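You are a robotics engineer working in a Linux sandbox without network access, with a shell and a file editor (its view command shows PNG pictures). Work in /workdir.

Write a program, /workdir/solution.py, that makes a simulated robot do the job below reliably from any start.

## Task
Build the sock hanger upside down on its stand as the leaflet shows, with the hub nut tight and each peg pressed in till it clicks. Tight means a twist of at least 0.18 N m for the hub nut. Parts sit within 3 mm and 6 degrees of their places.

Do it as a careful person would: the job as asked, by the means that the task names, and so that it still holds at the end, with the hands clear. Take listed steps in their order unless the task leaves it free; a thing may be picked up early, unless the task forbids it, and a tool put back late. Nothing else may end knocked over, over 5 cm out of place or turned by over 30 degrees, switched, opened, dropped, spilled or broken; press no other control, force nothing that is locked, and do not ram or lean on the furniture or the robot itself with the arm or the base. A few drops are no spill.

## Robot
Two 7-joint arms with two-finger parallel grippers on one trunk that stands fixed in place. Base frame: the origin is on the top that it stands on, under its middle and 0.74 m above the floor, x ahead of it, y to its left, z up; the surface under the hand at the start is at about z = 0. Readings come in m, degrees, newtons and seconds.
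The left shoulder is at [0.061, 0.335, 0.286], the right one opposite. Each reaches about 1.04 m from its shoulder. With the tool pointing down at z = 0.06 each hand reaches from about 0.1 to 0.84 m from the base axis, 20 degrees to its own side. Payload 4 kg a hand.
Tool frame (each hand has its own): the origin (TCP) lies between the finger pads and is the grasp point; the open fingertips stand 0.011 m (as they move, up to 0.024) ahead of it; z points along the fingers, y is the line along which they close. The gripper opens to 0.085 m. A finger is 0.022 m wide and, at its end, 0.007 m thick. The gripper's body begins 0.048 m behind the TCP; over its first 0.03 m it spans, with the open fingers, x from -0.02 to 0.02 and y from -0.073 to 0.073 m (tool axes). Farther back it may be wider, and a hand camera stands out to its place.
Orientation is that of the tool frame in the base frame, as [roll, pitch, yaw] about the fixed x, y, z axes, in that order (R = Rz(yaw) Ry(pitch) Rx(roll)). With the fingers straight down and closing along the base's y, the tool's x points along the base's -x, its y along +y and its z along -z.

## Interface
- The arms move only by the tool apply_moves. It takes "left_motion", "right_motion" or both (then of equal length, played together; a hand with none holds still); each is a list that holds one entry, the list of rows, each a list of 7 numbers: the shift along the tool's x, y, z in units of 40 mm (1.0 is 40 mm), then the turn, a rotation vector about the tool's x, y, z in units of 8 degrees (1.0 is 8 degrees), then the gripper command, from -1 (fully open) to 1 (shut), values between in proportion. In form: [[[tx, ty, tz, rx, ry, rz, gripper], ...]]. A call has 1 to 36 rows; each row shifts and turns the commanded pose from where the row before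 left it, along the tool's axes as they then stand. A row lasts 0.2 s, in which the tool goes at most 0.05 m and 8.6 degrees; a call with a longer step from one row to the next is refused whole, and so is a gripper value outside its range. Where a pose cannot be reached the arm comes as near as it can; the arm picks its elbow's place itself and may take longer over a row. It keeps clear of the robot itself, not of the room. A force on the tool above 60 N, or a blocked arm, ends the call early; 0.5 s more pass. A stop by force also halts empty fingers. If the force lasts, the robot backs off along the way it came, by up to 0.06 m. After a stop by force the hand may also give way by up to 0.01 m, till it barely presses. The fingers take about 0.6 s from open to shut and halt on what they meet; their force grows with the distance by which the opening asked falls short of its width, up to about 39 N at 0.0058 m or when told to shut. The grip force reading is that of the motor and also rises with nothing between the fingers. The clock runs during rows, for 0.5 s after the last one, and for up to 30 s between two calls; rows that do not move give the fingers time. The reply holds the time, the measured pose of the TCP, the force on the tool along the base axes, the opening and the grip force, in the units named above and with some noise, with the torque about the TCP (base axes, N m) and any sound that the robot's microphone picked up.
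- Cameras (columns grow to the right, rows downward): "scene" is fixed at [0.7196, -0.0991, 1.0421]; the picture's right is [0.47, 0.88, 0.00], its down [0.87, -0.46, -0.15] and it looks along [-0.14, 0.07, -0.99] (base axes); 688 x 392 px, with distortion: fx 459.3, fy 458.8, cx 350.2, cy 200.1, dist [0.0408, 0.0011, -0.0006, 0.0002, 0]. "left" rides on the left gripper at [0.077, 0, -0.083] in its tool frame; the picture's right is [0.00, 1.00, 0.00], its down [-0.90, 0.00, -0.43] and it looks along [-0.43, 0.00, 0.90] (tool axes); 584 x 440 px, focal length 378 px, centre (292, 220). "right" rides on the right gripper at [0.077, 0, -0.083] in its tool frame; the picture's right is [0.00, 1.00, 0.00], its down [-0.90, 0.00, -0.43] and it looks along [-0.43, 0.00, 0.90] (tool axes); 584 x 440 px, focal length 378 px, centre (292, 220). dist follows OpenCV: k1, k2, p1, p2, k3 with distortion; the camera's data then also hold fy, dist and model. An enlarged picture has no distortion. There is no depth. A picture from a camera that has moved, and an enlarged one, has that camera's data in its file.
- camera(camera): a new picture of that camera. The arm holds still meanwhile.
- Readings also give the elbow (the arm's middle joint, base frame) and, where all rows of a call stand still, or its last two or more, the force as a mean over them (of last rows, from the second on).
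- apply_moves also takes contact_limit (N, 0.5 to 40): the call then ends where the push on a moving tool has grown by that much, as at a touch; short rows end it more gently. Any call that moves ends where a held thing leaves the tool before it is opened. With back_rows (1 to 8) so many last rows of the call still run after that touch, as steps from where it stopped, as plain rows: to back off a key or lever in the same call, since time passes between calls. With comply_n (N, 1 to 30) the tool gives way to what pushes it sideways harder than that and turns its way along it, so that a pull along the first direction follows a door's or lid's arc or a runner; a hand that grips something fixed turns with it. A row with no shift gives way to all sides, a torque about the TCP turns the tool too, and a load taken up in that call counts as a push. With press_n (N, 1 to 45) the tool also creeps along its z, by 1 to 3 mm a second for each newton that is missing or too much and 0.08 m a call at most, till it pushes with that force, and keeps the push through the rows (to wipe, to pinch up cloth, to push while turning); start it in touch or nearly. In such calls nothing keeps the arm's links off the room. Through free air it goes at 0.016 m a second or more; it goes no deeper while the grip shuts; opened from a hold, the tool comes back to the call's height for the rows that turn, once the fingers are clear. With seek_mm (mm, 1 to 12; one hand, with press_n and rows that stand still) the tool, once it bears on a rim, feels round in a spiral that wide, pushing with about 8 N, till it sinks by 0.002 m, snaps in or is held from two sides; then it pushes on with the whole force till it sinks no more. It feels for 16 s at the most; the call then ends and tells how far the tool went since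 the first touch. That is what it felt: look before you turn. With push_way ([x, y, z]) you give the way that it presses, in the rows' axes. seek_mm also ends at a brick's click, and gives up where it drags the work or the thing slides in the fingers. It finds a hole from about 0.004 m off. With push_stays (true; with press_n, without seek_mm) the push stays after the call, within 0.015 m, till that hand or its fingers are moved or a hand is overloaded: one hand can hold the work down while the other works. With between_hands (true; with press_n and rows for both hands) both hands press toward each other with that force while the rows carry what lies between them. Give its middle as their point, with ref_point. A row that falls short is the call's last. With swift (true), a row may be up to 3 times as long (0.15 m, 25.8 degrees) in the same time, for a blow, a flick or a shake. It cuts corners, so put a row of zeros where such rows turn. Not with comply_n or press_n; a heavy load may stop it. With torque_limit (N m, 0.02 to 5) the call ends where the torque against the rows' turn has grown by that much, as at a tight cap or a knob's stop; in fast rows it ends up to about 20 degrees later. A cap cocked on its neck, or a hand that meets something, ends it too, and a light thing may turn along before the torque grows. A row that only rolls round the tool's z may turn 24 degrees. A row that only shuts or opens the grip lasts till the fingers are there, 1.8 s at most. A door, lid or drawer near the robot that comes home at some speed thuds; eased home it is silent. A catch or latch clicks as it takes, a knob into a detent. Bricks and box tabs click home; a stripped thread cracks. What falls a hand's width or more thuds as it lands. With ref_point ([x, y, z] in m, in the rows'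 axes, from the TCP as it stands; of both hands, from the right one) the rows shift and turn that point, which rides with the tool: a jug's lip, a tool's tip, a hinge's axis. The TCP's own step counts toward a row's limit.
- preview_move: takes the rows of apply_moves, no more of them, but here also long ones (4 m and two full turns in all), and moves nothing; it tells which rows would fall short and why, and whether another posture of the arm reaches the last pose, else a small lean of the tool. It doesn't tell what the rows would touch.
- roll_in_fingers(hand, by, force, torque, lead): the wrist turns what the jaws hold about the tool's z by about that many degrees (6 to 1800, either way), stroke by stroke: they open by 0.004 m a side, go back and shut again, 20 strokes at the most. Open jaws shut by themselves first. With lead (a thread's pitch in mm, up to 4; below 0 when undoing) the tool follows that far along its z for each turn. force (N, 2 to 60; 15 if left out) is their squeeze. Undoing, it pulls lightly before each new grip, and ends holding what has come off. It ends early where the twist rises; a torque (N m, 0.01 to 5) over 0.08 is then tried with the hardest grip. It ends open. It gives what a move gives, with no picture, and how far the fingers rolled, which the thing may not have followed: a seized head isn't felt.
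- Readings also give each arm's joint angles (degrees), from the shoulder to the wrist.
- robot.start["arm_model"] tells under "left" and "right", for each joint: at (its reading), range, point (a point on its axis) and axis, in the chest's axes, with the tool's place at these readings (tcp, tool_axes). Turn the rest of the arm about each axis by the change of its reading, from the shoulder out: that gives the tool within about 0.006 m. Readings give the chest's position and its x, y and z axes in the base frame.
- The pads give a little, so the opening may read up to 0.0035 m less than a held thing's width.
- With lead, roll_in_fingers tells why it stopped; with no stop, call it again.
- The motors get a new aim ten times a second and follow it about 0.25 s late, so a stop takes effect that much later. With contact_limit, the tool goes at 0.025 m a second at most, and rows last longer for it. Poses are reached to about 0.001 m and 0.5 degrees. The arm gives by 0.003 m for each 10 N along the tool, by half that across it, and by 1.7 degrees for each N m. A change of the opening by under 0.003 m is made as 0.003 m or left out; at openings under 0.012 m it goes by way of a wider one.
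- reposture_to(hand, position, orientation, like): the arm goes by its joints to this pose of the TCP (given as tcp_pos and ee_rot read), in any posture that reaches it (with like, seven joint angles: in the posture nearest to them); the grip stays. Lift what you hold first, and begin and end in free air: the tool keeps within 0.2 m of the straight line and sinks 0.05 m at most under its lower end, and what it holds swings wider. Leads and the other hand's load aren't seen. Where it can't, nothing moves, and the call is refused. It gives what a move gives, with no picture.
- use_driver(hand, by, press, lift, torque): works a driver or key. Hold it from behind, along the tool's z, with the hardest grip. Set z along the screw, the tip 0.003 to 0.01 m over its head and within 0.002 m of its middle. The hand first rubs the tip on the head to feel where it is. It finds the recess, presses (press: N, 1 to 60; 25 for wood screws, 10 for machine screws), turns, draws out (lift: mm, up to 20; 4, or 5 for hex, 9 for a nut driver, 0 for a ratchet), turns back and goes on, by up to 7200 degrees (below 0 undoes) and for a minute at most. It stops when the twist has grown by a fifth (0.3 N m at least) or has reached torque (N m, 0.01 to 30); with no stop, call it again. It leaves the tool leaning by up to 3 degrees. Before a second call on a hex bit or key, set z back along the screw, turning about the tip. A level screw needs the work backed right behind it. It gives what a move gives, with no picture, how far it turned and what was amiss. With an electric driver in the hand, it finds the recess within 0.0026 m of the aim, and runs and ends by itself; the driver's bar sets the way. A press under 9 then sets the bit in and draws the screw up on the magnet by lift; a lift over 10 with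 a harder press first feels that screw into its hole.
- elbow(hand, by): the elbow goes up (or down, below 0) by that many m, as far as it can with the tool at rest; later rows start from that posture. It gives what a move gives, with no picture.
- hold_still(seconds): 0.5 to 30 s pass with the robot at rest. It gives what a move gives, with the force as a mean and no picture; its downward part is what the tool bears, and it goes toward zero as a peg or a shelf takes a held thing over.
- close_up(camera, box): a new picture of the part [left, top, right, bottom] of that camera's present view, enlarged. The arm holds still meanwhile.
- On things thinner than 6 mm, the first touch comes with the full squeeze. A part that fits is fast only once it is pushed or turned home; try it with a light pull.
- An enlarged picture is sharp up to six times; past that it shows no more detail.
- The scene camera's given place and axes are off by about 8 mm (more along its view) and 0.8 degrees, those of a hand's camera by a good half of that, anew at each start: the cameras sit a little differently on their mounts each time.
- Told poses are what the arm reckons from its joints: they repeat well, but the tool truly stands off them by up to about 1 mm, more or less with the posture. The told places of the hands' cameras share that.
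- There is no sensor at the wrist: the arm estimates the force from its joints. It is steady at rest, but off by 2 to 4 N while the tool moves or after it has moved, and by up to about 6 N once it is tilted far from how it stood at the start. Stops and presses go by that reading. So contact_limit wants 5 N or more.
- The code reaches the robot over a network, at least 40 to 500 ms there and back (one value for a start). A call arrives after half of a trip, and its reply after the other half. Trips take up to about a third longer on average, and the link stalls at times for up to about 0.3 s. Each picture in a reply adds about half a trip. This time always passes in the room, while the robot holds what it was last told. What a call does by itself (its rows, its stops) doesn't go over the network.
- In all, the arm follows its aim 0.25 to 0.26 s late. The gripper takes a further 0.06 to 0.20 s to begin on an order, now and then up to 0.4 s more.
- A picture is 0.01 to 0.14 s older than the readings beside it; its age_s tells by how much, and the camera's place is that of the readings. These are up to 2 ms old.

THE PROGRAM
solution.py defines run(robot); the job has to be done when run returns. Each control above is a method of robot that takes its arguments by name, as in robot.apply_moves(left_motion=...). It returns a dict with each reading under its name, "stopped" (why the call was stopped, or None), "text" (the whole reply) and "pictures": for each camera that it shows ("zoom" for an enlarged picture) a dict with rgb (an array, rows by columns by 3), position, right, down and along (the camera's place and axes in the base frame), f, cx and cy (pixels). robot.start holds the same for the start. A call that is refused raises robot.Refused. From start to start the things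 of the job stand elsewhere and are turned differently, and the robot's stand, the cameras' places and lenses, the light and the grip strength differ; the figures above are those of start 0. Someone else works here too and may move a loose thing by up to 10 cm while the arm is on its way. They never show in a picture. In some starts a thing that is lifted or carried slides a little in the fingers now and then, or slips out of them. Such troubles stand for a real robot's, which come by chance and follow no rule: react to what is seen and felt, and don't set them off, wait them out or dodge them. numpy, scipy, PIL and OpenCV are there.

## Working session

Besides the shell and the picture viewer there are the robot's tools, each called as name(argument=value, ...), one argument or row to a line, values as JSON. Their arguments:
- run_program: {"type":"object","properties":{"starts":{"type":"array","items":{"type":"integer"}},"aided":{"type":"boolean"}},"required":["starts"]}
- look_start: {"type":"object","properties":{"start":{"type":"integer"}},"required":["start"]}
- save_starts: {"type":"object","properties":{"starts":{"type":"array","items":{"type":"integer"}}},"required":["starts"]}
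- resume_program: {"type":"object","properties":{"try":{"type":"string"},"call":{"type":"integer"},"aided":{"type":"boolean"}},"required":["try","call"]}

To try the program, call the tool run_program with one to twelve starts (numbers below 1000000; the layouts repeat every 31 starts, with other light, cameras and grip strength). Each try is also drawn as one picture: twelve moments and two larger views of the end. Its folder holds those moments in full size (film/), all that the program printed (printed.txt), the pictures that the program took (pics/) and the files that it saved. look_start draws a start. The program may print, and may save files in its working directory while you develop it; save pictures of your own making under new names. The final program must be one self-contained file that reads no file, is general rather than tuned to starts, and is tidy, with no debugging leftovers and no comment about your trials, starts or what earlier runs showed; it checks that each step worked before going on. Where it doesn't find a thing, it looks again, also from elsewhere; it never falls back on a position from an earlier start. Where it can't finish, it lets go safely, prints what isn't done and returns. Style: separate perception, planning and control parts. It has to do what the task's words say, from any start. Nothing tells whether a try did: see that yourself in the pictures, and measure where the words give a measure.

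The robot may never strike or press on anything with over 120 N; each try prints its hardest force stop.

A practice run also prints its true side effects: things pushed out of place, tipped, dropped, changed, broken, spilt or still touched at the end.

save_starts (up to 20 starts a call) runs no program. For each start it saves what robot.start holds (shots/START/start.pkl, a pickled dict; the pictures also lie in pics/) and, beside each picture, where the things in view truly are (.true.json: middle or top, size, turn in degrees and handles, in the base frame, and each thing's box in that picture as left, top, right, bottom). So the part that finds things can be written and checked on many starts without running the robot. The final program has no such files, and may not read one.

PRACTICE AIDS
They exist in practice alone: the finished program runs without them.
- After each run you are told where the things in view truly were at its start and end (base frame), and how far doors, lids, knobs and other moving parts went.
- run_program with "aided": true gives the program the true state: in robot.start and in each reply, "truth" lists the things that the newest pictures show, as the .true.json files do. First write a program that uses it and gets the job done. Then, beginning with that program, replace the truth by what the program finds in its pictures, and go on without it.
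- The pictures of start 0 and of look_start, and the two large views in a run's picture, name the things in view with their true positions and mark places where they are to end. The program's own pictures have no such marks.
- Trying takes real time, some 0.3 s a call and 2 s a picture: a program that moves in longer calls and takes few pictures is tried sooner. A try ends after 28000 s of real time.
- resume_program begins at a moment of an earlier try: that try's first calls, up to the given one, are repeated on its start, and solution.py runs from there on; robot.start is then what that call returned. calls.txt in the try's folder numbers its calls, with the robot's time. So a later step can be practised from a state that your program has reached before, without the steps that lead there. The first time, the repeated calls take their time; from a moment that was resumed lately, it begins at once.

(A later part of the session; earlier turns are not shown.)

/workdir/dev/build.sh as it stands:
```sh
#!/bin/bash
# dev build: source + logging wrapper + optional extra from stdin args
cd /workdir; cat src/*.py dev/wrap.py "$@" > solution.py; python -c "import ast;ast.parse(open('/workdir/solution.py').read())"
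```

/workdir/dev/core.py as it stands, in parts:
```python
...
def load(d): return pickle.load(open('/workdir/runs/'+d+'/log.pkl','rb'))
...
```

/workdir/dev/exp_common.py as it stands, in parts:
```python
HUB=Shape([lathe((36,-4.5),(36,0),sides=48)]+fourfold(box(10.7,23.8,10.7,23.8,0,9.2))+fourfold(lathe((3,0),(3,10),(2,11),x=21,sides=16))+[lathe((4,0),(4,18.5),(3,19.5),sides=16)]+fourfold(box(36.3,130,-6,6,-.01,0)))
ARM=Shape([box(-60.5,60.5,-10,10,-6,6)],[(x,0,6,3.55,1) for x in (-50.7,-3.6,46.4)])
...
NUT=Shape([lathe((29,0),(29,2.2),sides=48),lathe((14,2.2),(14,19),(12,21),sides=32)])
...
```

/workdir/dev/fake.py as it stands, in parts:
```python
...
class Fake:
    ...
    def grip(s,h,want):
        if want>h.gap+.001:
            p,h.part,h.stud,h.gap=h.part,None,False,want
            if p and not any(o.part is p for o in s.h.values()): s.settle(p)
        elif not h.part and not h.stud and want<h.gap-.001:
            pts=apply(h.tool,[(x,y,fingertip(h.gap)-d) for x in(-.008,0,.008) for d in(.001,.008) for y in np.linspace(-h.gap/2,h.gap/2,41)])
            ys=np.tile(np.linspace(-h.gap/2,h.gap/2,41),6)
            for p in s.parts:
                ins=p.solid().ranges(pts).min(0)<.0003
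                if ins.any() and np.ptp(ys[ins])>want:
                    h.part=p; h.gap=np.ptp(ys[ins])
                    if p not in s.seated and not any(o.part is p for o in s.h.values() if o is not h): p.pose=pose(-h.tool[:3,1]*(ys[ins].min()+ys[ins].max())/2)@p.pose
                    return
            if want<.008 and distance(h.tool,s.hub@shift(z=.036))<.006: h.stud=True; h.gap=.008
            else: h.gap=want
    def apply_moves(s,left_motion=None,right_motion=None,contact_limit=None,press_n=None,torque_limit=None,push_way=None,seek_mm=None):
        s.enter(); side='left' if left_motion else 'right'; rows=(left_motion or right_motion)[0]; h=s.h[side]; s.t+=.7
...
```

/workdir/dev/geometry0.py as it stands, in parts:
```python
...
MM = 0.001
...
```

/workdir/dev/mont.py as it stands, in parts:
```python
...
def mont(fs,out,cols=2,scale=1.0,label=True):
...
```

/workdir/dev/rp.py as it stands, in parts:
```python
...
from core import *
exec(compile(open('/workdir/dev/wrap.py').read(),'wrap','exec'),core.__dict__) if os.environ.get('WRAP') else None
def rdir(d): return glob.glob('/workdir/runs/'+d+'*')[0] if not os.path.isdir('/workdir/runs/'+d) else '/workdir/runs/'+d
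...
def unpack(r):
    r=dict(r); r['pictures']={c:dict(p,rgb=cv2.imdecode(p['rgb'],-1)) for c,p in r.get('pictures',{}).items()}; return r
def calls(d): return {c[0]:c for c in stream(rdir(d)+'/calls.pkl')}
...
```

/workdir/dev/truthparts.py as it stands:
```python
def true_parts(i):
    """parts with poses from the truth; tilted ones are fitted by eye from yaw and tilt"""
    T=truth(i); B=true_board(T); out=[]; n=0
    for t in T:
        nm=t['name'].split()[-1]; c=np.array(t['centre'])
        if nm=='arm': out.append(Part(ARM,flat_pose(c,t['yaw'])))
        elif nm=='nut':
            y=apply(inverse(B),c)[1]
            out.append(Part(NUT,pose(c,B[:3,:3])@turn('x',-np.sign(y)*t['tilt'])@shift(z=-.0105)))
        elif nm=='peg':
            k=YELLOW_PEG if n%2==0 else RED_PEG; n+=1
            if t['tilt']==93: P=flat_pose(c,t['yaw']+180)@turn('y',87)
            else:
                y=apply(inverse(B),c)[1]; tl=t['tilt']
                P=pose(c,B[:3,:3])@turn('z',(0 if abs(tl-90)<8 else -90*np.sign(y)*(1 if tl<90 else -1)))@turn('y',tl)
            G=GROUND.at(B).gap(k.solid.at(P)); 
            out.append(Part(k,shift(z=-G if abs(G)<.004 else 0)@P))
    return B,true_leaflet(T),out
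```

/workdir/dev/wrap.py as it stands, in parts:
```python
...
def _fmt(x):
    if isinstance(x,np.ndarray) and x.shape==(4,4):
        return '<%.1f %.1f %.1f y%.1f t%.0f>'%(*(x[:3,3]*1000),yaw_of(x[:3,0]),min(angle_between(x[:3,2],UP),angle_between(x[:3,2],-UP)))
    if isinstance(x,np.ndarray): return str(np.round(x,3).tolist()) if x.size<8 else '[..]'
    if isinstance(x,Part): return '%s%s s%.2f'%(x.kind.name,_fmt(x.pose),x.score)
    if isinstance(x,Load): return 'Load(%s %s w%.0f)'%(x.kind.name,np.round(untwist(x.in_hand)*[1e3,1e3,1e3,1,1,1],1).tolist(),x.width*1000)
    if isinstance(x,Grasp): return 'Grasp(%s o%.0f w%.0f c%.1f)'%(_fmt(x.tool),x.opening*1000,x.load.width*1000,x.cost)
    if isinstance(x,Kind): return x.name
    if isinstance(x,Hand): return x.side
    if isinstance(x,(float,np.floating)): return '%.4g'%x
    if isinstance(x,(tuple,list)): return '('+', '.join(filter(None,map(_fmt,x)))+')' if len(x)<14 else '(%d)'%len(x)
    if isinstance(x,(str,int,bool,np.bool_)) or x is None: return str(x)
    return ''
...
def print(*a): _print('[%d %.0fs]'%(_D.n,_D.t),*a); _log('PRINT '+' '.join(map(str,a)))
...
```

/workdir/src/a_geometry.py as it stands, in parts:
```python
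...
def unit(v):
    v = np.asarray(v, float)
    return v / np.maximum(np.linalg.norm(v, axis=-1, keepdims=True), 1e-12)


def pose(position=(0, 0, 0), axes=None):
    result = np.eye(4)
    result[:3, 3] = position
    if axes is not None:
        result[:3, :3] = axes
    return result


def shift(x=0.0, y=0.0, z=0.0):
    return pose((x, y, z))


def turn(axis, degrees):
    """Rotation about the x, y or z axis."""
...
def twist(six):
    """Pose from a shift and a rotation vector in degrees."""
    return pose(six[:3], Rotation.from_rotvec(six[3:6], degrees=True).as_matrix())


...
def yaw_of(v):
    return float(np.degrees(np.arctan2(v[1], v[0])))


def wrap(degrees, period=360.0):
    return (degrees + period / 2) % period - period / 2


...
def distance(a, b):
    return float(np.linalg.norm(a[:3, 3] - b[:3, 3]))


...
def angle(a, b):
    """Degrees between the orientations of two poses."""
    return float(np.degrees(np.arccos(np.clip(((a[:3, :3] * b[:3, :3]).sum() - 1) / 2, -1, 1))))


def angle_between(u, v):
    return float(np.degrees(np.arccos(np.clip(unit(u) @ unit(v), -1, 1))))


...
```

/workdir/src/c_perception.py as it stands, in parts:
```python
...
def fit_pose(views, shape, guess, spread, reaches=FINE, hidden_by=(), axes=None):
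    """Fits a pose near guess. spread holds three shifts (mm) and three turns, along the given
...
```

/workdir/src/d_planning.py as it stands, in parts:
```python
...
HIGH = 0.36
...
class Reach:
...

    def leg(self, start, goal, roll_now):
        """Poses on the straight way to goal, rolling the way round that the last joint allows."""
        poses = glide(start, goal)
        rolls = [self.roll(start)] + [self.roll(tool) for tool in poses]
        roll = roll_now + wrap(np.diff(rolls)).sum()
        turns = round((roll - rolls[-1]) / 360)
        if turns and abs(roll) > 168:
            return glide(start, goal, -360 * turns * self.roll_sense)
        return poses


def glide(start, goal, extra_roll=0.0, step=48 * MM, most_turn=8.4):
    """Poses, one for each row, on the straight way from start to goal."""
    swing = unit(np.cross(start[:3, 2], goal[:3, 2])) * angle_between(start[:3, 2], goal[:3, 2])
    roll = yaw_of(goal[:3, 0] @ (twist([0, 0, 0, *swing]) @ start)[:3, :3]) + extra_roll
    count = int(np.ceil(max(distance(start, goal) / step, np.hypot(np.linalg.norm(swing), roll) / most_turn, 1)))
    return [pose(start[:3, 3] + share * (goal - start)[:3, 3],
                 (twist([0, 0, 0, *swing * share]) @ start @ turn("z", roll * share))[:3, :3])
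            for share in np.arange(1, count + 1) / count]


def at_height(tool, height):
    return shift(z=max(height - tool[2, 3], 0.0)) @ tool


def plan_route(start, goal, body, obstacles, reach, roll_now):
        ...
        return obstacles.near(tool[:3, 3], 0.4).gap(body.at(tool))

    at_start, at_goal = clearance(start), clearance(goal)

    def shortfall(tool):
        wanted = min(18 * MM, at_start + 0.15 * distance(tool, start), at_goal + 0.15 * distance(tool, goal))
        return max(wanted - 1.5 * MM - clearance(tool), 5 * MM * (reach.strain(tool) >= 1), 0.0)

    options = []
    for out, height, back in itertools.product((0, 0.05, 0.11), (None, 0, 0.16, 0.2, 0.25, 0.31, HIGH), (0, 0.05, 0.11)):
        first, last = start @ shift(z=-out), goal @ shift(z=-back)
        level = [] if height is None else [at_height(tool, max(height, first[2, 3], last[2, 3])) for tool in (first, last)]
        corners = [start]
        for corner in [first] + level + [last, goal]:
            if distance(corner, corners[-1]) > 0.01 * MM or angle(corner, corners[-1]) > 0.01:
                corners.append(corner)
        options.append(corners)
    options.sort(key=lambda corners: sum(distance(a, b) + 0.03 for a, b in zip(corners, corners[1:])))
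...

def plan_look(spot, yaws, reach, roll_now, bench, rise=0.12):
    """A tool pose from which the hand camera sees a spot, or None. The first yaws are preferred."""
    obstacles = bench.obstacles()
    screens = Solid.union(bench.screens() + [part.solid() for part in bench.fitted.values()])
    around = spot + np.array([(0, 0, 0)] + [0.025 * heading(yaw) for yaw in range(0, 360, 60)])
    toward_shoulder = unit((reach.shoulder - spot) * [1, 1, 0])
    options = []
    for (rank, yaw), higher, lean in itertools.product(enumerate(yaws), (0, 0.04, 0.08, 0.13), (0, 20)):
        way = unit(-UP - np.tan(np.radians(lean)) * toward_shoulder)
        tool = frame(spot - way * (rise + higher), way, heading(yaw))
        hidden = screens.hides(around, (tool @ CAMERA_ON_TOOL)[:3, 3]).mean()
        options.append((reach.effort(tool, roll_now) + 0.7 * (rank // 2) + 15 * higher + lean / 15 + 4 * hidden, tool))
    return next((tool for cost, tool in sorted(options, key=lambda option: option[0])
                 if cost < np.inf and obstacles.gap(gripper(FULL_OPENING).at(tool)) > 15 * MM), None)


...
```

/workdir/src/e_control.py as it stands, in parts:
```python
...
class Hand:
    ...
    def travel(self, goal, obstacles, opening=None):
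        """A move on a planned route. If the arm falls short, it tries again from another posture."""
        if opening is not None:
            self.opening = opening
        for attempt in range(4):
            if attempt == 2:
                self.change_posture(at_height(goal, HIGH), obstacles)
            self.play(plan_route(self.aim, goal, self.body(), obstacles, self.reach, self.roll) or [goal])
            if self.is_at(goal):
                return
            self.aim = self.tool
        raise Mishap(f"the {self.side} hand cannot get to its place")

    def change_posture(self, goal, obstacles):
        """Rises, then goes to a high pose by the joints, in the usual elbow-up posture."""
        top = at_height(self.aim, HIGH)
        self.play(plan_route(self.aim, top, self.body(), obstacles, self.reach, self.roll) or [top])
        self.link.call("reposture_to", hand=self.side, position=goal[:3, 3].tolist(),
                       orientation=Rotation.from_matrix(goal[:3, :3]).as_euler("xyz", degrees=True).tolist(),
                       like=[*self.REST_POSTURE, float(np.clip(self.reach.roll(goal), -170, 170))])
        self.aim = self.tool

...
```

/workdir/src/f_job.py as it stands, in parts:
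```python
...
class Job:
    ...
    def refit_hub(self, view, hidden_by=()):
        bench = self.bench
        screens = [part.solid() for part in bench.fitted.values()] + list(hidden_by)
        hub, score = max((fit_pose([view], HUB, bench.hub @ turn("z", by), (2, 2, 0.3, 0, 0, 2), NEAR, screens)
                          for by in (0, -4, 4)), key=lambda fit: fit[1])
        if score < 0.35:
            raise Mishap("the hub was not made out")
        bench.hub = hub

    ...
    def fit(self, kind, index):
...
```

```bash
cd /workdir/runs && cat > /workdir/dev/tr <<'EOF'
#!/bin/bash
d=$(ls -d /workdir/runs/$1* | head -1)
awk -v a=$2 -v b=$3 '$1>=a && $1<=b' $d/trace.txt | grep -v 'STATE\|!! call' | sed 's/F\[0, 0, 0\] //; s/contact_limit/cl/; s/camera=//; s/  */ /g; s/ peg</</g' | cut -c1-${4:-170}
EOF
chmod +x /workdir/dev/tr; T=/workdir/dev/tr; $T fake7 254 262; echo;  $T fake5 176 186; cd ../dev; python rp.py fake9 38 40 71 73
```

```text
254 504.0 # R mv27 +7.2s <404.0 -0.5 68.9 y-132.1 t10> g26.1 q2=30 q7=167 ez0.60 
255 504.4 # close_up right box=(147, 142, 435, 359) +0.4s
255 504.4 fit_pose -> (<411.0 -6.0 19.3 y-129.1 t87>, 0.9369)
256 505.6 # R mv2 +1.1s <405.2 -2.2 57.9 y-132.0 t10> g26.1 q2=30 q7=167 ez0.60 
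256 505.6 approach -> <406.8 -4.8 41.3 y-132.0 t11>
257 507.1 # R mv2 cl=6 +1.6s <406.8 -4.8 41.3 y-132.0 t10> g26.1 q2=30 q7=166 ez0.59 
257 507.1 feel -> -1.402e-05
258 508.0 # R mv1 +0.9s <406.8 -4.8 41.3 y-132.0 t10> g13.7 q2=30 q7=166 ez0.59 
258 508.0 shut_on -> True
259 509.1 # R mv2 +1.1s <404.1 -0.5 68.9 y-132.0 t10> g13.7 q2=30 q7=167 ez0.60 
259 509.1 hand_over (right, left)
259 509.1 plan_handover -> (<505.0 -247.8 113.6 y-89.9 t45>, <-36.5 -0.0 22.2 y-94.1 t90>)
260 518.2 # R mv36 +9.0s <486.9 -203.4 200.0 y-27.9 t35> g13.7 q2=30 q7=-1 ez0.66 
261 526.1 # R mv36 +7.9s <505.0 -247.8 143.8 y26.9 t45> g13.7 q2=30 q7=-276 ez0.61 
262 530.0 # R mv16 +3.9s <504.9 -247.8 113.6 y-89.9 t45> g13.7 q2=30 q7=-398 ez0.59 

176 307.0 # close_up right box=(119, 50, 463, 309) +0.6s
176 307.0 locate -> arm<646.0 -119.9 18.3 y-84.0 t0> s0.95
176 307.0 inspect -> arm<646.0 -119.9 18.3 y-84.0 t0> s0.95
176 307.0 pick (right, arm<646.0 -119.9 18.3 y-84.0 t0> s0.95)
176 307.0 plan_grasp -> Grasp(<647.3 -131.9 39.3 y96.0 t0> o34 w20 c0.5)
176 307.0 approach (right, arm<646.0 -119.9 18.3 y-84.0 t0> s0.95, <647.3 -131.9 39.3 y96.0 t0>, 0.034)
177 309.3 # R mv5 +2.3s <647.3 -131.9 67.3 y96.0 t0> g34.0 q2=30 q7=66 ez0.53 
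178 309.7 # close_up right box=(41, 15, 541, 391) +0.4s
178 309.7 fit_pose -> (<646.0 -119.9 18.3 y-84.0 t0>, 0.9524)
179 310.8 # R mv2 +1.1s <647.3 -131.9 56.1 y96.0 t0> g34.0 q2=30 q7=66 ez0.52 
179 310.8 approach -> <647.3 -131.9 39.3 y96.0 t0>
180 312.4 # R mv2 cl=6 +1.6s <647.3 -131.9 39.3 y96.0 t0> g34.0 q2=30 q7=66 ez0.51 
180 312.4 feel -> 2.111e-05
181 313.3 # R mv1 +0.9s <647.3 -131.9 39.3 y96.0 t0> g20.4 q2=30 q7=66 ez0.51 
181 313.3 shut_on -> True
182 314.4 # R mv2 +1.1s <647.3 -132.0 67.3 y96.0 t0> g20.4 q2=30 q7=66 ez0.53 
182 314.4 line_up (right, 3)
183 321.9 # R mv33 +7.5s <569.4 43.4 133.2 y-140.4 t0> g20.4 q2=30 q7=-188 ez0.54 
184 322.3 # close_up right box=(0, 0, 584, 440) +0.4s
184 322.3 fit_load -> (Load(arm [11.8, 0.0, 21.3, -0.1, 179.7, 0.0] w20), 0.9497)
184 322.3 fit_pose -> (<505.0 -10.0 76.1 y129.6 t0>, 0.5101)
184 322.3 fit_pose -> (<505.0 -10.0 76.1 y125.4 t0>, 0.5342)
184 322.3 fit_pose -> (<505.0 -10.0 76.1 y133.6 t0>, 0.5341)
184 322.3 line_up -> <573.2 38.4 103.3 y-144.6 t0>
184 322.3 lay_arm (right, 3, <573.2 38.4 103.3 y-144.6 t0>, 0)
185 323.6 # R mv2 +1.3s <573.1 38.5 118.3 y-144.5 t0> g20.4 q2=30 q7=-191 ez0.53 
186 325.0 # R mv2 cl=6 +1.4s <573.1 38.5 113.8 y-144.5 t0> g20.4 q2=30 q7=-191 ez0.53 stopped=contact
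```

View /workdir/pics/m.png

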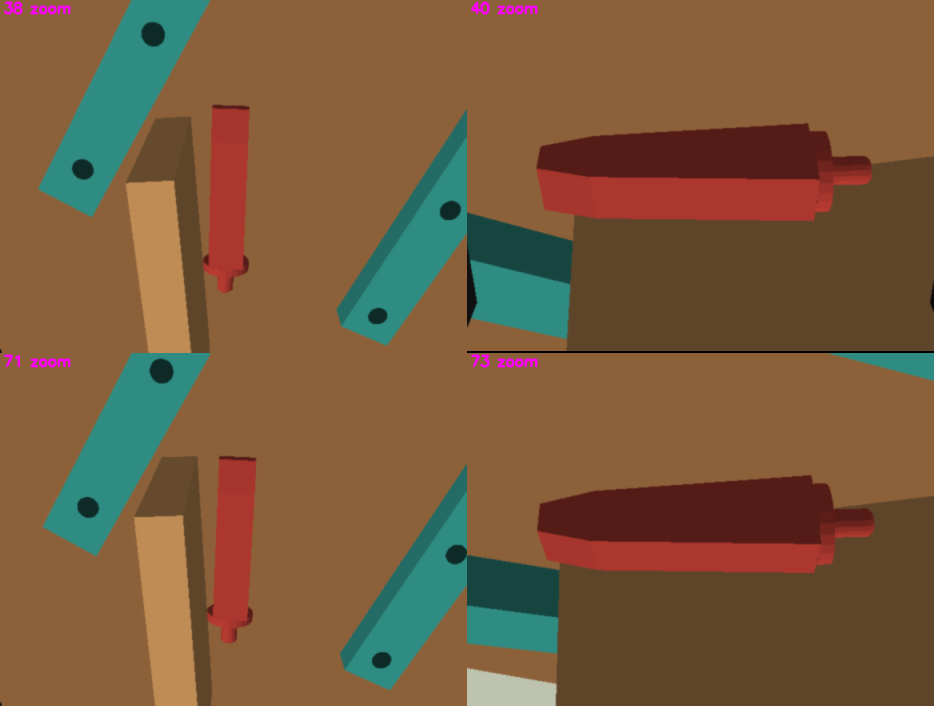

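```bash
cd /workdir && python - <<'EOF'
s=open('src/d_planning.py').read()
a=s.index("    def leg(self, start, goal, roll_now):"); b=s.index("def glide(")
s=s[:a]+'''    def extra_roll(self, start, goal, roll_now):
        """A whole turn, if the last joint cannot take the short way round from start to goal; else 0."""
        rolls = [self.roll(tool) for tool in [start] + glide(start, goal)]
        roll = roll_now + wrap(np.diff(rolls)).sum()
        return -360 * self.roll_sense * round((roll - rolls[-1]) / 360) * (abs(roll) > 168)


'''+s[b:]
a=s.index("    options = []\n    for out, height, back"); b=s.index("def plan_look(")
s=s[:a]+'''    options, extra_roll = [], reach.extra_roll(start, goal, roll_now)
    for out, back, height in itertools.product((0, 0.05, 0.11), (0, 0.05, 0.11), (-1, 0, 0.16, 0.2, 0.25, 0.31, HIGH)):
        first, last = start @ shift(z=-out), goal @ shift(z=-back)
        height = height if height < 0 else max(height, first[2, 3], last[2, 3])
        corners = [start, first, at_height(first, height), at_height(last, height), last, goal]
        options.append([leg for leg in zip(corners, corners[1:], (0, 0, extra_roll, 0, 0))
                        if leg[2] or not np.allclose(leg[0], leg[1], atol=1e-5)])
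    best, least = [], np.inf
    for legs in sorted(options, key=lambda legs: sum(distance(a, b) + 0.03 for a, b, _ in legs)):
        worst = 0.0
        for tool in (tool for leg in legs for tool in glide(*leg, step=24 * MM)):
            worst = max(worst, shortfall(tool))
            if worst >= least:
                break
        if worst < least:
            best, least = legs, worst
        if least == 0:
            break
    return [tool for leg in best for tool in glide(*leg) + [leg[1]]] or [goal]


'''+s[b:]
open('src/d_planning.py','w').write(s)
s=open('src/e_control.py').read()
s=s.replace("self.roll) or [goal])","self.roll))").replace("self.roll) or [top])","self.roll))")
open('src/e_control.py','w').write(s)
s=open('dev/wrap.py').read()
s=s.replace("yaw_of(x[:3,0]),min(","yaw_of(x[:3,0] if abs(x[2,2])>.5 else x[:3,2]),min(")
open('dev/wrap.py','w').write(s)
EOF
python - <<'EOF'
import pickle
s=pickle.load(open('/workdir/shots/0/start.pkl','rb')); print(s['arm_model']['left']['range'])
EOF
T=dev/tr; $T fake0 322 336; echo; $T fake9 290 301; cd dev; python rp.py fake9 294 300
```

```text
[[-175.0, 175.0], [-126.0, 126.0], [-175.0, 175.0], [2.0, 145.0], [-175.0, 175.0], [-117.0, 117.0], [-175.0, 175.0]]
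322 613.6 # close_up right box=(118, 145, 464, 405) +0.4s
322 613.6 fit_load -> (Load(red peg [5.3, 0.2, 14.5, -0.4, -88.9, -0.5] w12), 0.5711)
323 617.3 # L mv8 +3.7s <504.2 157.2 160.1 y90.4 t44> g30.1 q2=30 q7=-56 ez0.63 
324 619.8 # L mv2 cl=6 +2.5s <504.7 129.5 131.3 y90.4 t44> g30.1 q2=30 q7=-53 ez0.61 
324 619.8 feel -> 0.0001262
325 620.7 # L mv1 +0.9s <504.7 129.5 131.3 y90.4 t44> g12.8 q2=30 q7=-53 ez0.61 
325 620.7 shut_on -> True
326 621.6 # R mv1 +0.9s <505.1 92.2 113.5 y90.3 t45> g27.7 q2=30 q7=89 ez0.58 
327 622.9 # R mv3 +1.3s <505.3 49.8 156.0 y90.3 t45> g27.7 q2=30 q7=85 ez0.61 
328 626.1 # R mv12 +3.2s <379.9 -400.1 329.8 y70.0 t0> g27.7 q2=30 q7=46 ez0.71 
328 626.1 line_up (left, 1)
329 630.4 # L mv16 +4.3s <421.4 -193.4 177.9 y45.1 t0> g12.8 q2=30 q7=-109 ez0.55 
330 630.8 # close_up left box=(130, 119, 453, 363) +0.4s
330 630.8 fit_load -> (Load(red peg [11.3, -0.9, 27.0, 0.7, 2.0, -0.3] w12), 0.536)
330 630.8 fit_pose -> (<454.7 -160.3 82.0 y-135.0 t0>, 0.9732)
330 630.8 line_up -> <414.9 -200.8 139.8 y44.7 t2>
330 630.8 press_peg (left, 1, <414.9 -200.8 139.8 y44.7 t2>, 0)
331 633.3 # L mv2 +2.5s <414.9 -200.8 153.7 y44.7 t2> g12.8 q2=30 q7=-108 ez0.54 
332 634.5 # L mv2 cl=6 +1.3s <414.9 -200.8 146.0 y44.7 t2> g12.8 q2=30 q7=-108 ez0.54 stopped=contact
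332 634.5 feel -> 0.006244
333 636.2 # L mv5 press_n=34 push_way=(0.0349, -0.01221, 0.9993) seek_mm=4 +1.7s <414.9 -200.8 146.0 y44.7 t2> g12.8 q2=30 q7=-108 ez0.54 
333 636.2 press -> 
334 636.6 # close_up left box=(108, 93, 466, 362) +0.4s
334 636.6 fit_pose -> (<422.0 -193.1 112.3 y46.4 t0>, 0.4221)
334 636.6 fit_pose -> (<421.9 -193.2 119.2 y46.0 t0>, 0.4634)
334 636.6 fit_pose -> (<422.0 -193.1 119.5 y46.2 t0>, 0.4758)
334 636.6 peg_height -> 0.007147
335 637.8 # L mv2 +1.2s <414.9 -200.8 171.7 y44.7 t2> g12.8 q2=30 q7=-109 ez0.55 
335 637.8 press_peg -> False
335 637.8 line_up (left, 1)
336 638.7 # L mv1 +0.9s <414.9 -200.8 171.7 y44.7 t2> g12.8 q2=30 q7=-109 ez0.55 

290 593.1 # L mv8 +2.4s <380.0 399.8 330.4 y-120.0 t0> g26.4 q2=30 q7=126 ez0.71 
290 593.1 line_up (right, 2)
291 596.4 # R mv12 +3.4s <553.1 -58.3 177.9 y134.9 t0> g13.5 q2=30 q7=103 ez0.61 
292 596.8 # close_up right box=(129, 119, 453, 363) +0.4s
292 596.8 fit_load -> (Load(yellow peg [4.6, -0.0, 40.6, 24.5, 0.4, -178.3] w12), 0.6302)
292 596.8 fit_pose -> (<555.7 -60.7 82.0 y-45.0 t0>, 0.6565)
292 596.8 line_up -> <563.9 -69.1 150.3 y135.0 t16>
292 596.8 press_peg (right, 2, <563.9 -69.1 150.3 y135.0 t16>, 0)
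293 600.0 # R mv3 +3.2s <564.0 -69.0 164.4 y135.1 t16> g13.5 q2=30 q7=116 ez0.58 
294 601.4 # R mv2 cl=6 +1.5s <564.0 -69.0 150.3 y135.1 t16> g13.5 q2=30 q7=117 ez0.57 
294 601.4 feel -> 2.359e-05
295 603.1 # R mv5 press_n=34 push_way=(-0.2692, -0.003969, 0.9631) seek_mm=4 +1.7s <564.0 -69.0 150.3 y135.1 t16> g13.5 q2=30 q7=117 ez0.57 
295 603.1 press -> 
296 603.5 # close_up right box=(150, 127, 431, 338) +0.4s
296 603.5 fit_pose -> (<553.2 -58.1 112.0 y-45.7 t0>, 0.5062)
296 603.5 fit_pose -> (<553.2 -58.2 116.5 y-45.8 t0>, 0.4313)
296 603.5 fit_pose -> (<553.2 -58.2 121.2 y-45.6 t0>, 0.4147)
296 603.5 peg_height -> -0.0004328
297 605.4 # R mv5 press_n=42 push_way=(-0.2689, -0.003362, 0.9632) +1.8s <564.0 -69.0 150.3 y135.1 t16> g13.5 q2=30 q7=117 ez0.57 
297 605.4 press -> 
298 606.3 # R mv1 +0.9s <564.0 -69.0 150.3 y135.1 t16> g27.5 q2=30 q7=117 ez0.57 
299 607.4 # R mv2 +1.1s <563.9 -69.2 190.3 y135.0 t16> g27.5 q2=30 q7=115 ez0.58 
300 607.8 # close_up right box=(180, 135, 401, 301) +0.4s
300 607.8 fit_pose -> (<555.7 -60.7 82.0 y-45.0 t0>, 0.989)
300 607.8 fit_pose -> (<553.2 -58.2 112.4 y-45.0 t0>, 0)
300 607.8 fit_pose -> (<553.3 -58.1 117.9 y-45.0 t1>, 0.08174)
300 607.8 fit_pose -> (<553.3 -58.1 121.7 y-45.0 t0>, 0.09184)
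300 607.8 peg_height -> None
300 607.8 PRINT Trying again: the yellow peg is not in its hole.
300 607.8 fit (yellow peg, 2)
300 607.8 inspect (right, yellow<354.8 226.0 19.1 y-96.0 t87> s0.71)
301 611.1 # R mv12 +3.4s <355.2 228.2 139.2 y84.0 t0> g85.0 q2=30 q7=19 ez0.54 
```

View /workdir/pics/m.png

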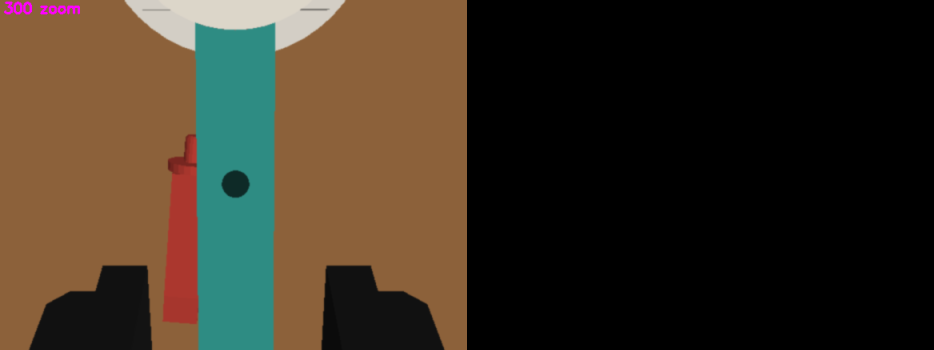

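```bash
cd /workdir; dev/tr fake0 312 322; dev/tr fake9 276 284; cd dev; python - <<'EOF'
from rp import *
a=calls('fake0'); b=calls('fake9')
ims=[unpack(c[3])['pictures']['zoom']['rgb'][:,:,::-1] for c in (a[322],a[330],b[292],b[296])]
mont(ims,'/workdir/pics/m2.png',2,.7)
EOF
```

```text
312 600.2 # R mv6 +2.1s <390.0 -92.2 178.9 y126.1 t0> g85.0 q2=30 q7=53 ez0.68 
313 600.6 # camera right +0.4s
313 600.6 fit_pose -> (<505.0 -110.0 0.0 y90.0 t0>, 0.7747)
313 600.6 find_parts -> (red<389.8 -92.4 19.1 y126.0 t87> s0.86)
314 601.2 # close_up right box=(168, 68, 414, 253) +0.6s
314 601.2 locate -> red<391.5 -95.2 19.5 y-56.8 t86> s0.87
314 601.2 inspect -> red<391.5 -95.2 19.5 y-56.8 t86> s0.87
314 601.2 pick (right, red<391.5 -95.2 19.5 y-56.8 t86> s0.87)
314 601.2 plan_grasp -> Grasp(<388.9 -98.4 41.5 y123.0 t11> o26 w12 c2.7)
314 601.2 approach (right, red<391.5 -95.2 19.5 y-56.8 t86> s0.87, <388.9 -98.4 41.5 y123.0 t11>, 0.0261)
315 603.9 # R mv6 +2.6s <383.7 -99.3 69.0 y123.0 t11> g26.1 q2=30 q7=30 ez0.66 
316 604.3 # close_up right box=(143, 125, 439, 348) +0.4s
316 604.3 fit_pose -> (<391.3 -95.1 19.5 y-57.0 t86>, 0.7325)
317 605.4 # R mv2 +1.1s <385.6 -98.8 57.9 y122.8 t11> g26.1 q2=30 q7=27 ez0.65 
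317 605.4 approach -> <388.8 -98.3 41.5 y122.8 t11>
318 607.0 # R mv2 cl=6 +1.6s <388.8 -98.3 41.4 y122.8 t11> g26.1 q2=30 q7=23 ez0.64 
318 607.0 feel -> -0.0001076
319 607.9 # R mv1 +0.9s <388.8 -98.3 41.4 y122.8 t11> g13.7 q2=30 q7=23 ez0.64 
319 607.9 shut_on -> True
320 609.0 # R mv2 +1.1s <383.5 -99.1 68.9 y122.8 t11> g13.7 q2=30 q7=29 ez0.66 
320 609.0 hand_over (right, left)
320 609.0 plan_handover -> (<505.1 92.2 113.5 y90.3 t45>, <36.5 -0.0 22.1 y-84.6 t90>)
321 613.2 # R mv15 +4.3s <505.1 92.2 113.5 y90.3 t45> g13.7 q2=30 q7=89 ez0.58 
322 613.6 # close_up right box=(118, 145, 464, 405) +0.4s
322 613.6 fit_load -> (Load(red peg [5.3, 0.2, 14.5, -0.4, -88.9, -0.5] w12), 0.5711)
276 567.7 # close_up left box=(150, 73, 432, 286) +0.8s
276 567.7 locate -> yellow<524.4 269.9 21.0 y149.3 t87> s0.86
276 567.7 locate -> red<488.9 315.0 19.2 y-91.6 t87> s0.85
276 567.7 inspect -> yellow<524.4 269.9 21.0 y149.3 t87> s0.86
276 567.7 pick (left, yellow<524.4 269.9 21.0 y149.3 t87> s0.86)
276 567.7 plan_grasp -> Grasp(<520.8 275.9 47.2 y-20.9 t10> o26 w12 c5.1)
276 567.7 approach (left, yellow<524.4 269.9 21.0 y149.3 t87> s0.86, <520.8 275.9 47.2 y-20.9 t10>, 0.0261)
277 571.2 # L mv3 +3.5s <523.8 279.6 75.0 y-20.9 t10> g26.1 q2=30 q7=21 ez0.60 
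278 571.6 # close_up left box=(143, 112, 438, 334) +0.4s
278 571.6 fit_pose -> (<524.9 269.9 21.0 y149.3 t87>, 0.7369)
279 572.8 # L mv2 +1.1s <523.1 278.1 64.0 y-20.9 t10> g26.1 q2=30 q7=21 ez0.60 
279 572.8 approach -> <521.3 275.9 47.2 y-20.9 t10>
280 574.3 # L mv2 cl=6 +1.6s <521.2 275.9 47.4 y-20.9 t10> g26.1 q2=30 q7=21 ez0.59 
280 574.3 feel -> 0.0001811
281 575.2 # L mv1 +0.9s <521.2 275.9 47.4 y-20.9 t10> g12.4 q2=30 q7=21 ez0.59 
281 575.2 shut_on -> True
282 576.3 # L mv2 +1.1s <524.3 279.6 75.0 y-20.9 t10> g12.4 q2=30 q7=21 ez0.60 
282 576.3 hand_over (left, right)
282 576.3 plan_handover -> (<505.0 233.6 113.7 y-89.9 t45>, <40.5 0.0 26.4 y88.6 t90>)
283 579.3 # L mv11 +3.0s <504.9 233.6 113.9 y-89.9 t45> g12.4 q2=30 q7=137 ez0.59 
284 579.7 # close_up left box=(119, 128, 463, 387) +0.4s
284 579.7 fit_load -> (Load(yellow peg [5.3, 0.0, 29.8, 0.1, -90.9, -0.0] w12), 0.5974)
```

View /workdir/pics/m2.png

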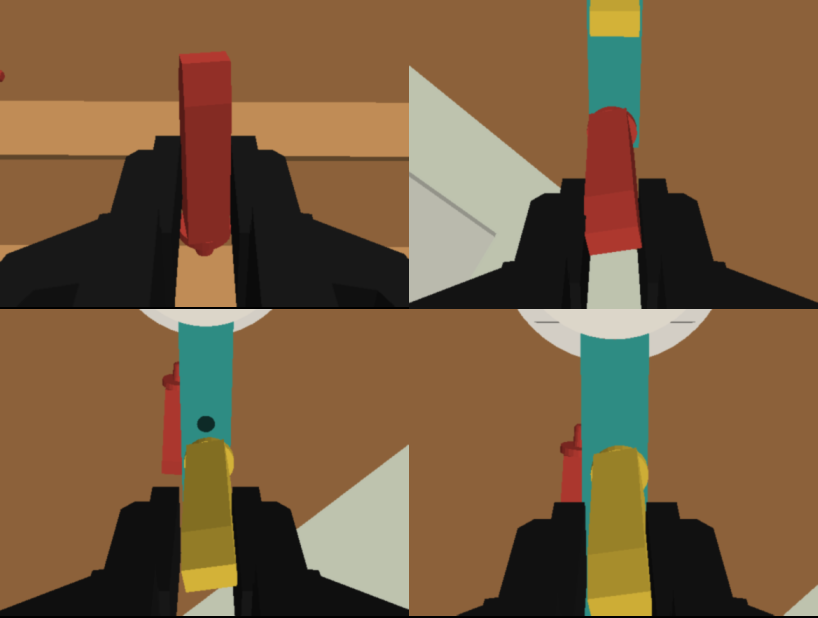

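```bash
cd /workdir && python - <<'EOF'
s=open('src/f_job.py').read()
old=s[s.index("        hub, score = max((fit_pose([view], HUB, bench.hub"):s.index("        if score < 0.35:")]
s=s.replace(old,'''        hub, score = max((fit_pose([view], HUB, bench.hub @ turn("z", by), (2, 2, 0.3, 0, 0, 2), NEAR, screens)
                          for by in (0, -4, 4)), key=lambda fit: fit[1] - angle(fit[0], bench.hub) / 60)
''')
open('src/f_job.py','w').write(s)
s=open('dev/fake.py').read()
s=s.replace("""                    h.part=p; h.gap=np.ptp(ys[ins])
""","""                    h.part=p; h.gap=np.ptp(ys[ins])
                    if p.kind is not NUT and not any(o.part is p for o in s.h.values() if o is not h) and p not in s.seated:
                        d=h.tool[:3,1]@p.pose[:3,:3]; k=abs(d).argmax(); a=p.pose[:3,k]*np.sign(d[k]); c=p.pose[:3,3].copy()
                        p.pose=pose(c)@twist([0,0,0,*(unit(np.cross(a,h.tool[:3,1]))*angle_between(a,h.tool[:3,1]))])@pose(-c)@p.pose
                        h.gap={ARM:(.121,.02,.012)}.get(p.kind,(.015,.012,.067))[k]; p.pose=pose(h.tool[:3,1]*((h.tool-p.pose)[:3,3]@h.tool[:3,1]))@p.pose; return
""")
open('dev/fake.py','w').write(s)
EOF
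cd dev; (timeout 560 python fake.py 5 9 > /tmp/f3.txt 2>&1 &  timeout 560 python fake.py 7 0 > /tmp/f1.txt 2>&1; wait); grep -hv Fitted /tmp/f3.txt /tmp/f1.txt | uniq | cut -c1-200; ./build.sh
```

```text
[0 0s] ==== start 5
[120 194s]    !! call 120 right q7 -188
[122 198s]    !! call 122 right q7 -188
[124 200s]    !! call 124 right q7 -188
[125 201s]    !! call 125 right q7 -187
[161 360s] The hub nut is tight.
[258 510s] Trying again: the fingers missed the yellow peg.
[269 526s] Trying again: the fingers missed the yellow peg.
[279 536s] Trying again: the fingers missed the yellow peg.
[290 552s] Trying again: the fingers missed the yellow peg.
[300 563s] Trying again: the fingers missed the yellow peg.
[311 579s] Trying again: the fingers missed the yellow peg.
[353 643s] Trying again: the fingers missed the yellow peg.
[384 691s] Trying again: no loose yellow peg was found.
[415 737s] Trying again: no loose yellow peg was found.
[446 782s] Trying again: no loose yellow peg was found.
[477 828s] Trying again: no loose yellow peg was found.
[508 873s] Trying again: no loose yellow peg was found.
[508 873s] Stopped because no loose yellow peg was found. Not done: fit 1 x yellow peg, fit 4 x red peg.
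calls 509, t 875, cpu 112
[509 875s] calls 509 t 875 cpu 63 pics 172 seated 8
[509 875s] ==== start 9
[134 202s]    !! call 134 left strain
[157 346s] The hub nut is tight.
[377 704s] The sock hanger is built.
calls 378, t 707, cpu 53
[378 707s] calls 378 t 707 cpu 30 pics 97 seated 13
[0 0s] ==== start 7
[119 177s] Trying again: the hub nut needs another grip.
[156 337s] The hub nut is tight.
[378 717s] The sock hanger is built.
calls 379, t 720, cpu 69
[379 720s] calls 379 t 720 cpu 36 pics 97 seated 13
[379 720s] ==== start 0
[156 339s] The hub nut is tight.
[204 408s] Trying again: the fingers missed the yellow peg.
[209 415s]    !! call 209 right q7 -184
[209 415s]    !! call 209 right q7 -196
[211 418s]    !! call 211 right q7 -196
[212 420s]    !! call 212 right q7 -197
[213 421s]    !! call 213 right q7 -197
[214 422s]    !! call 214 right q7 -197
[215 423s]    !! call 215 right q7 -196
[215 424s] Trying again: the fingers missed the yellow peg.
[216 424s]    !! call 216 right q7 -199
[216 424s]    !! call 216 right q7 -200
[216 424s]    !! call 216 right q7 -201
[216 424s]    !! call 216 right q7 -200
[216 424s]    !! call 216 right q7 -199
[216 424s]    !! call 216 right q7 -196
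[216 424s]    !! call 216 right q7 -192
[216 424s]    !! call 216 right q7 -188
[216 424s]    !! call 216 right q7 -184
[252 488s] Trying again: the fingers missed the yellow peg.
[261 500s] Trying again: the yellow peg needs another grip.
[420 769s] The sock hanger is built.
calls 421, t 772, cpu 63
[421 772s] calls 421 t 772 cpu 35 pics 110 seated 13
```

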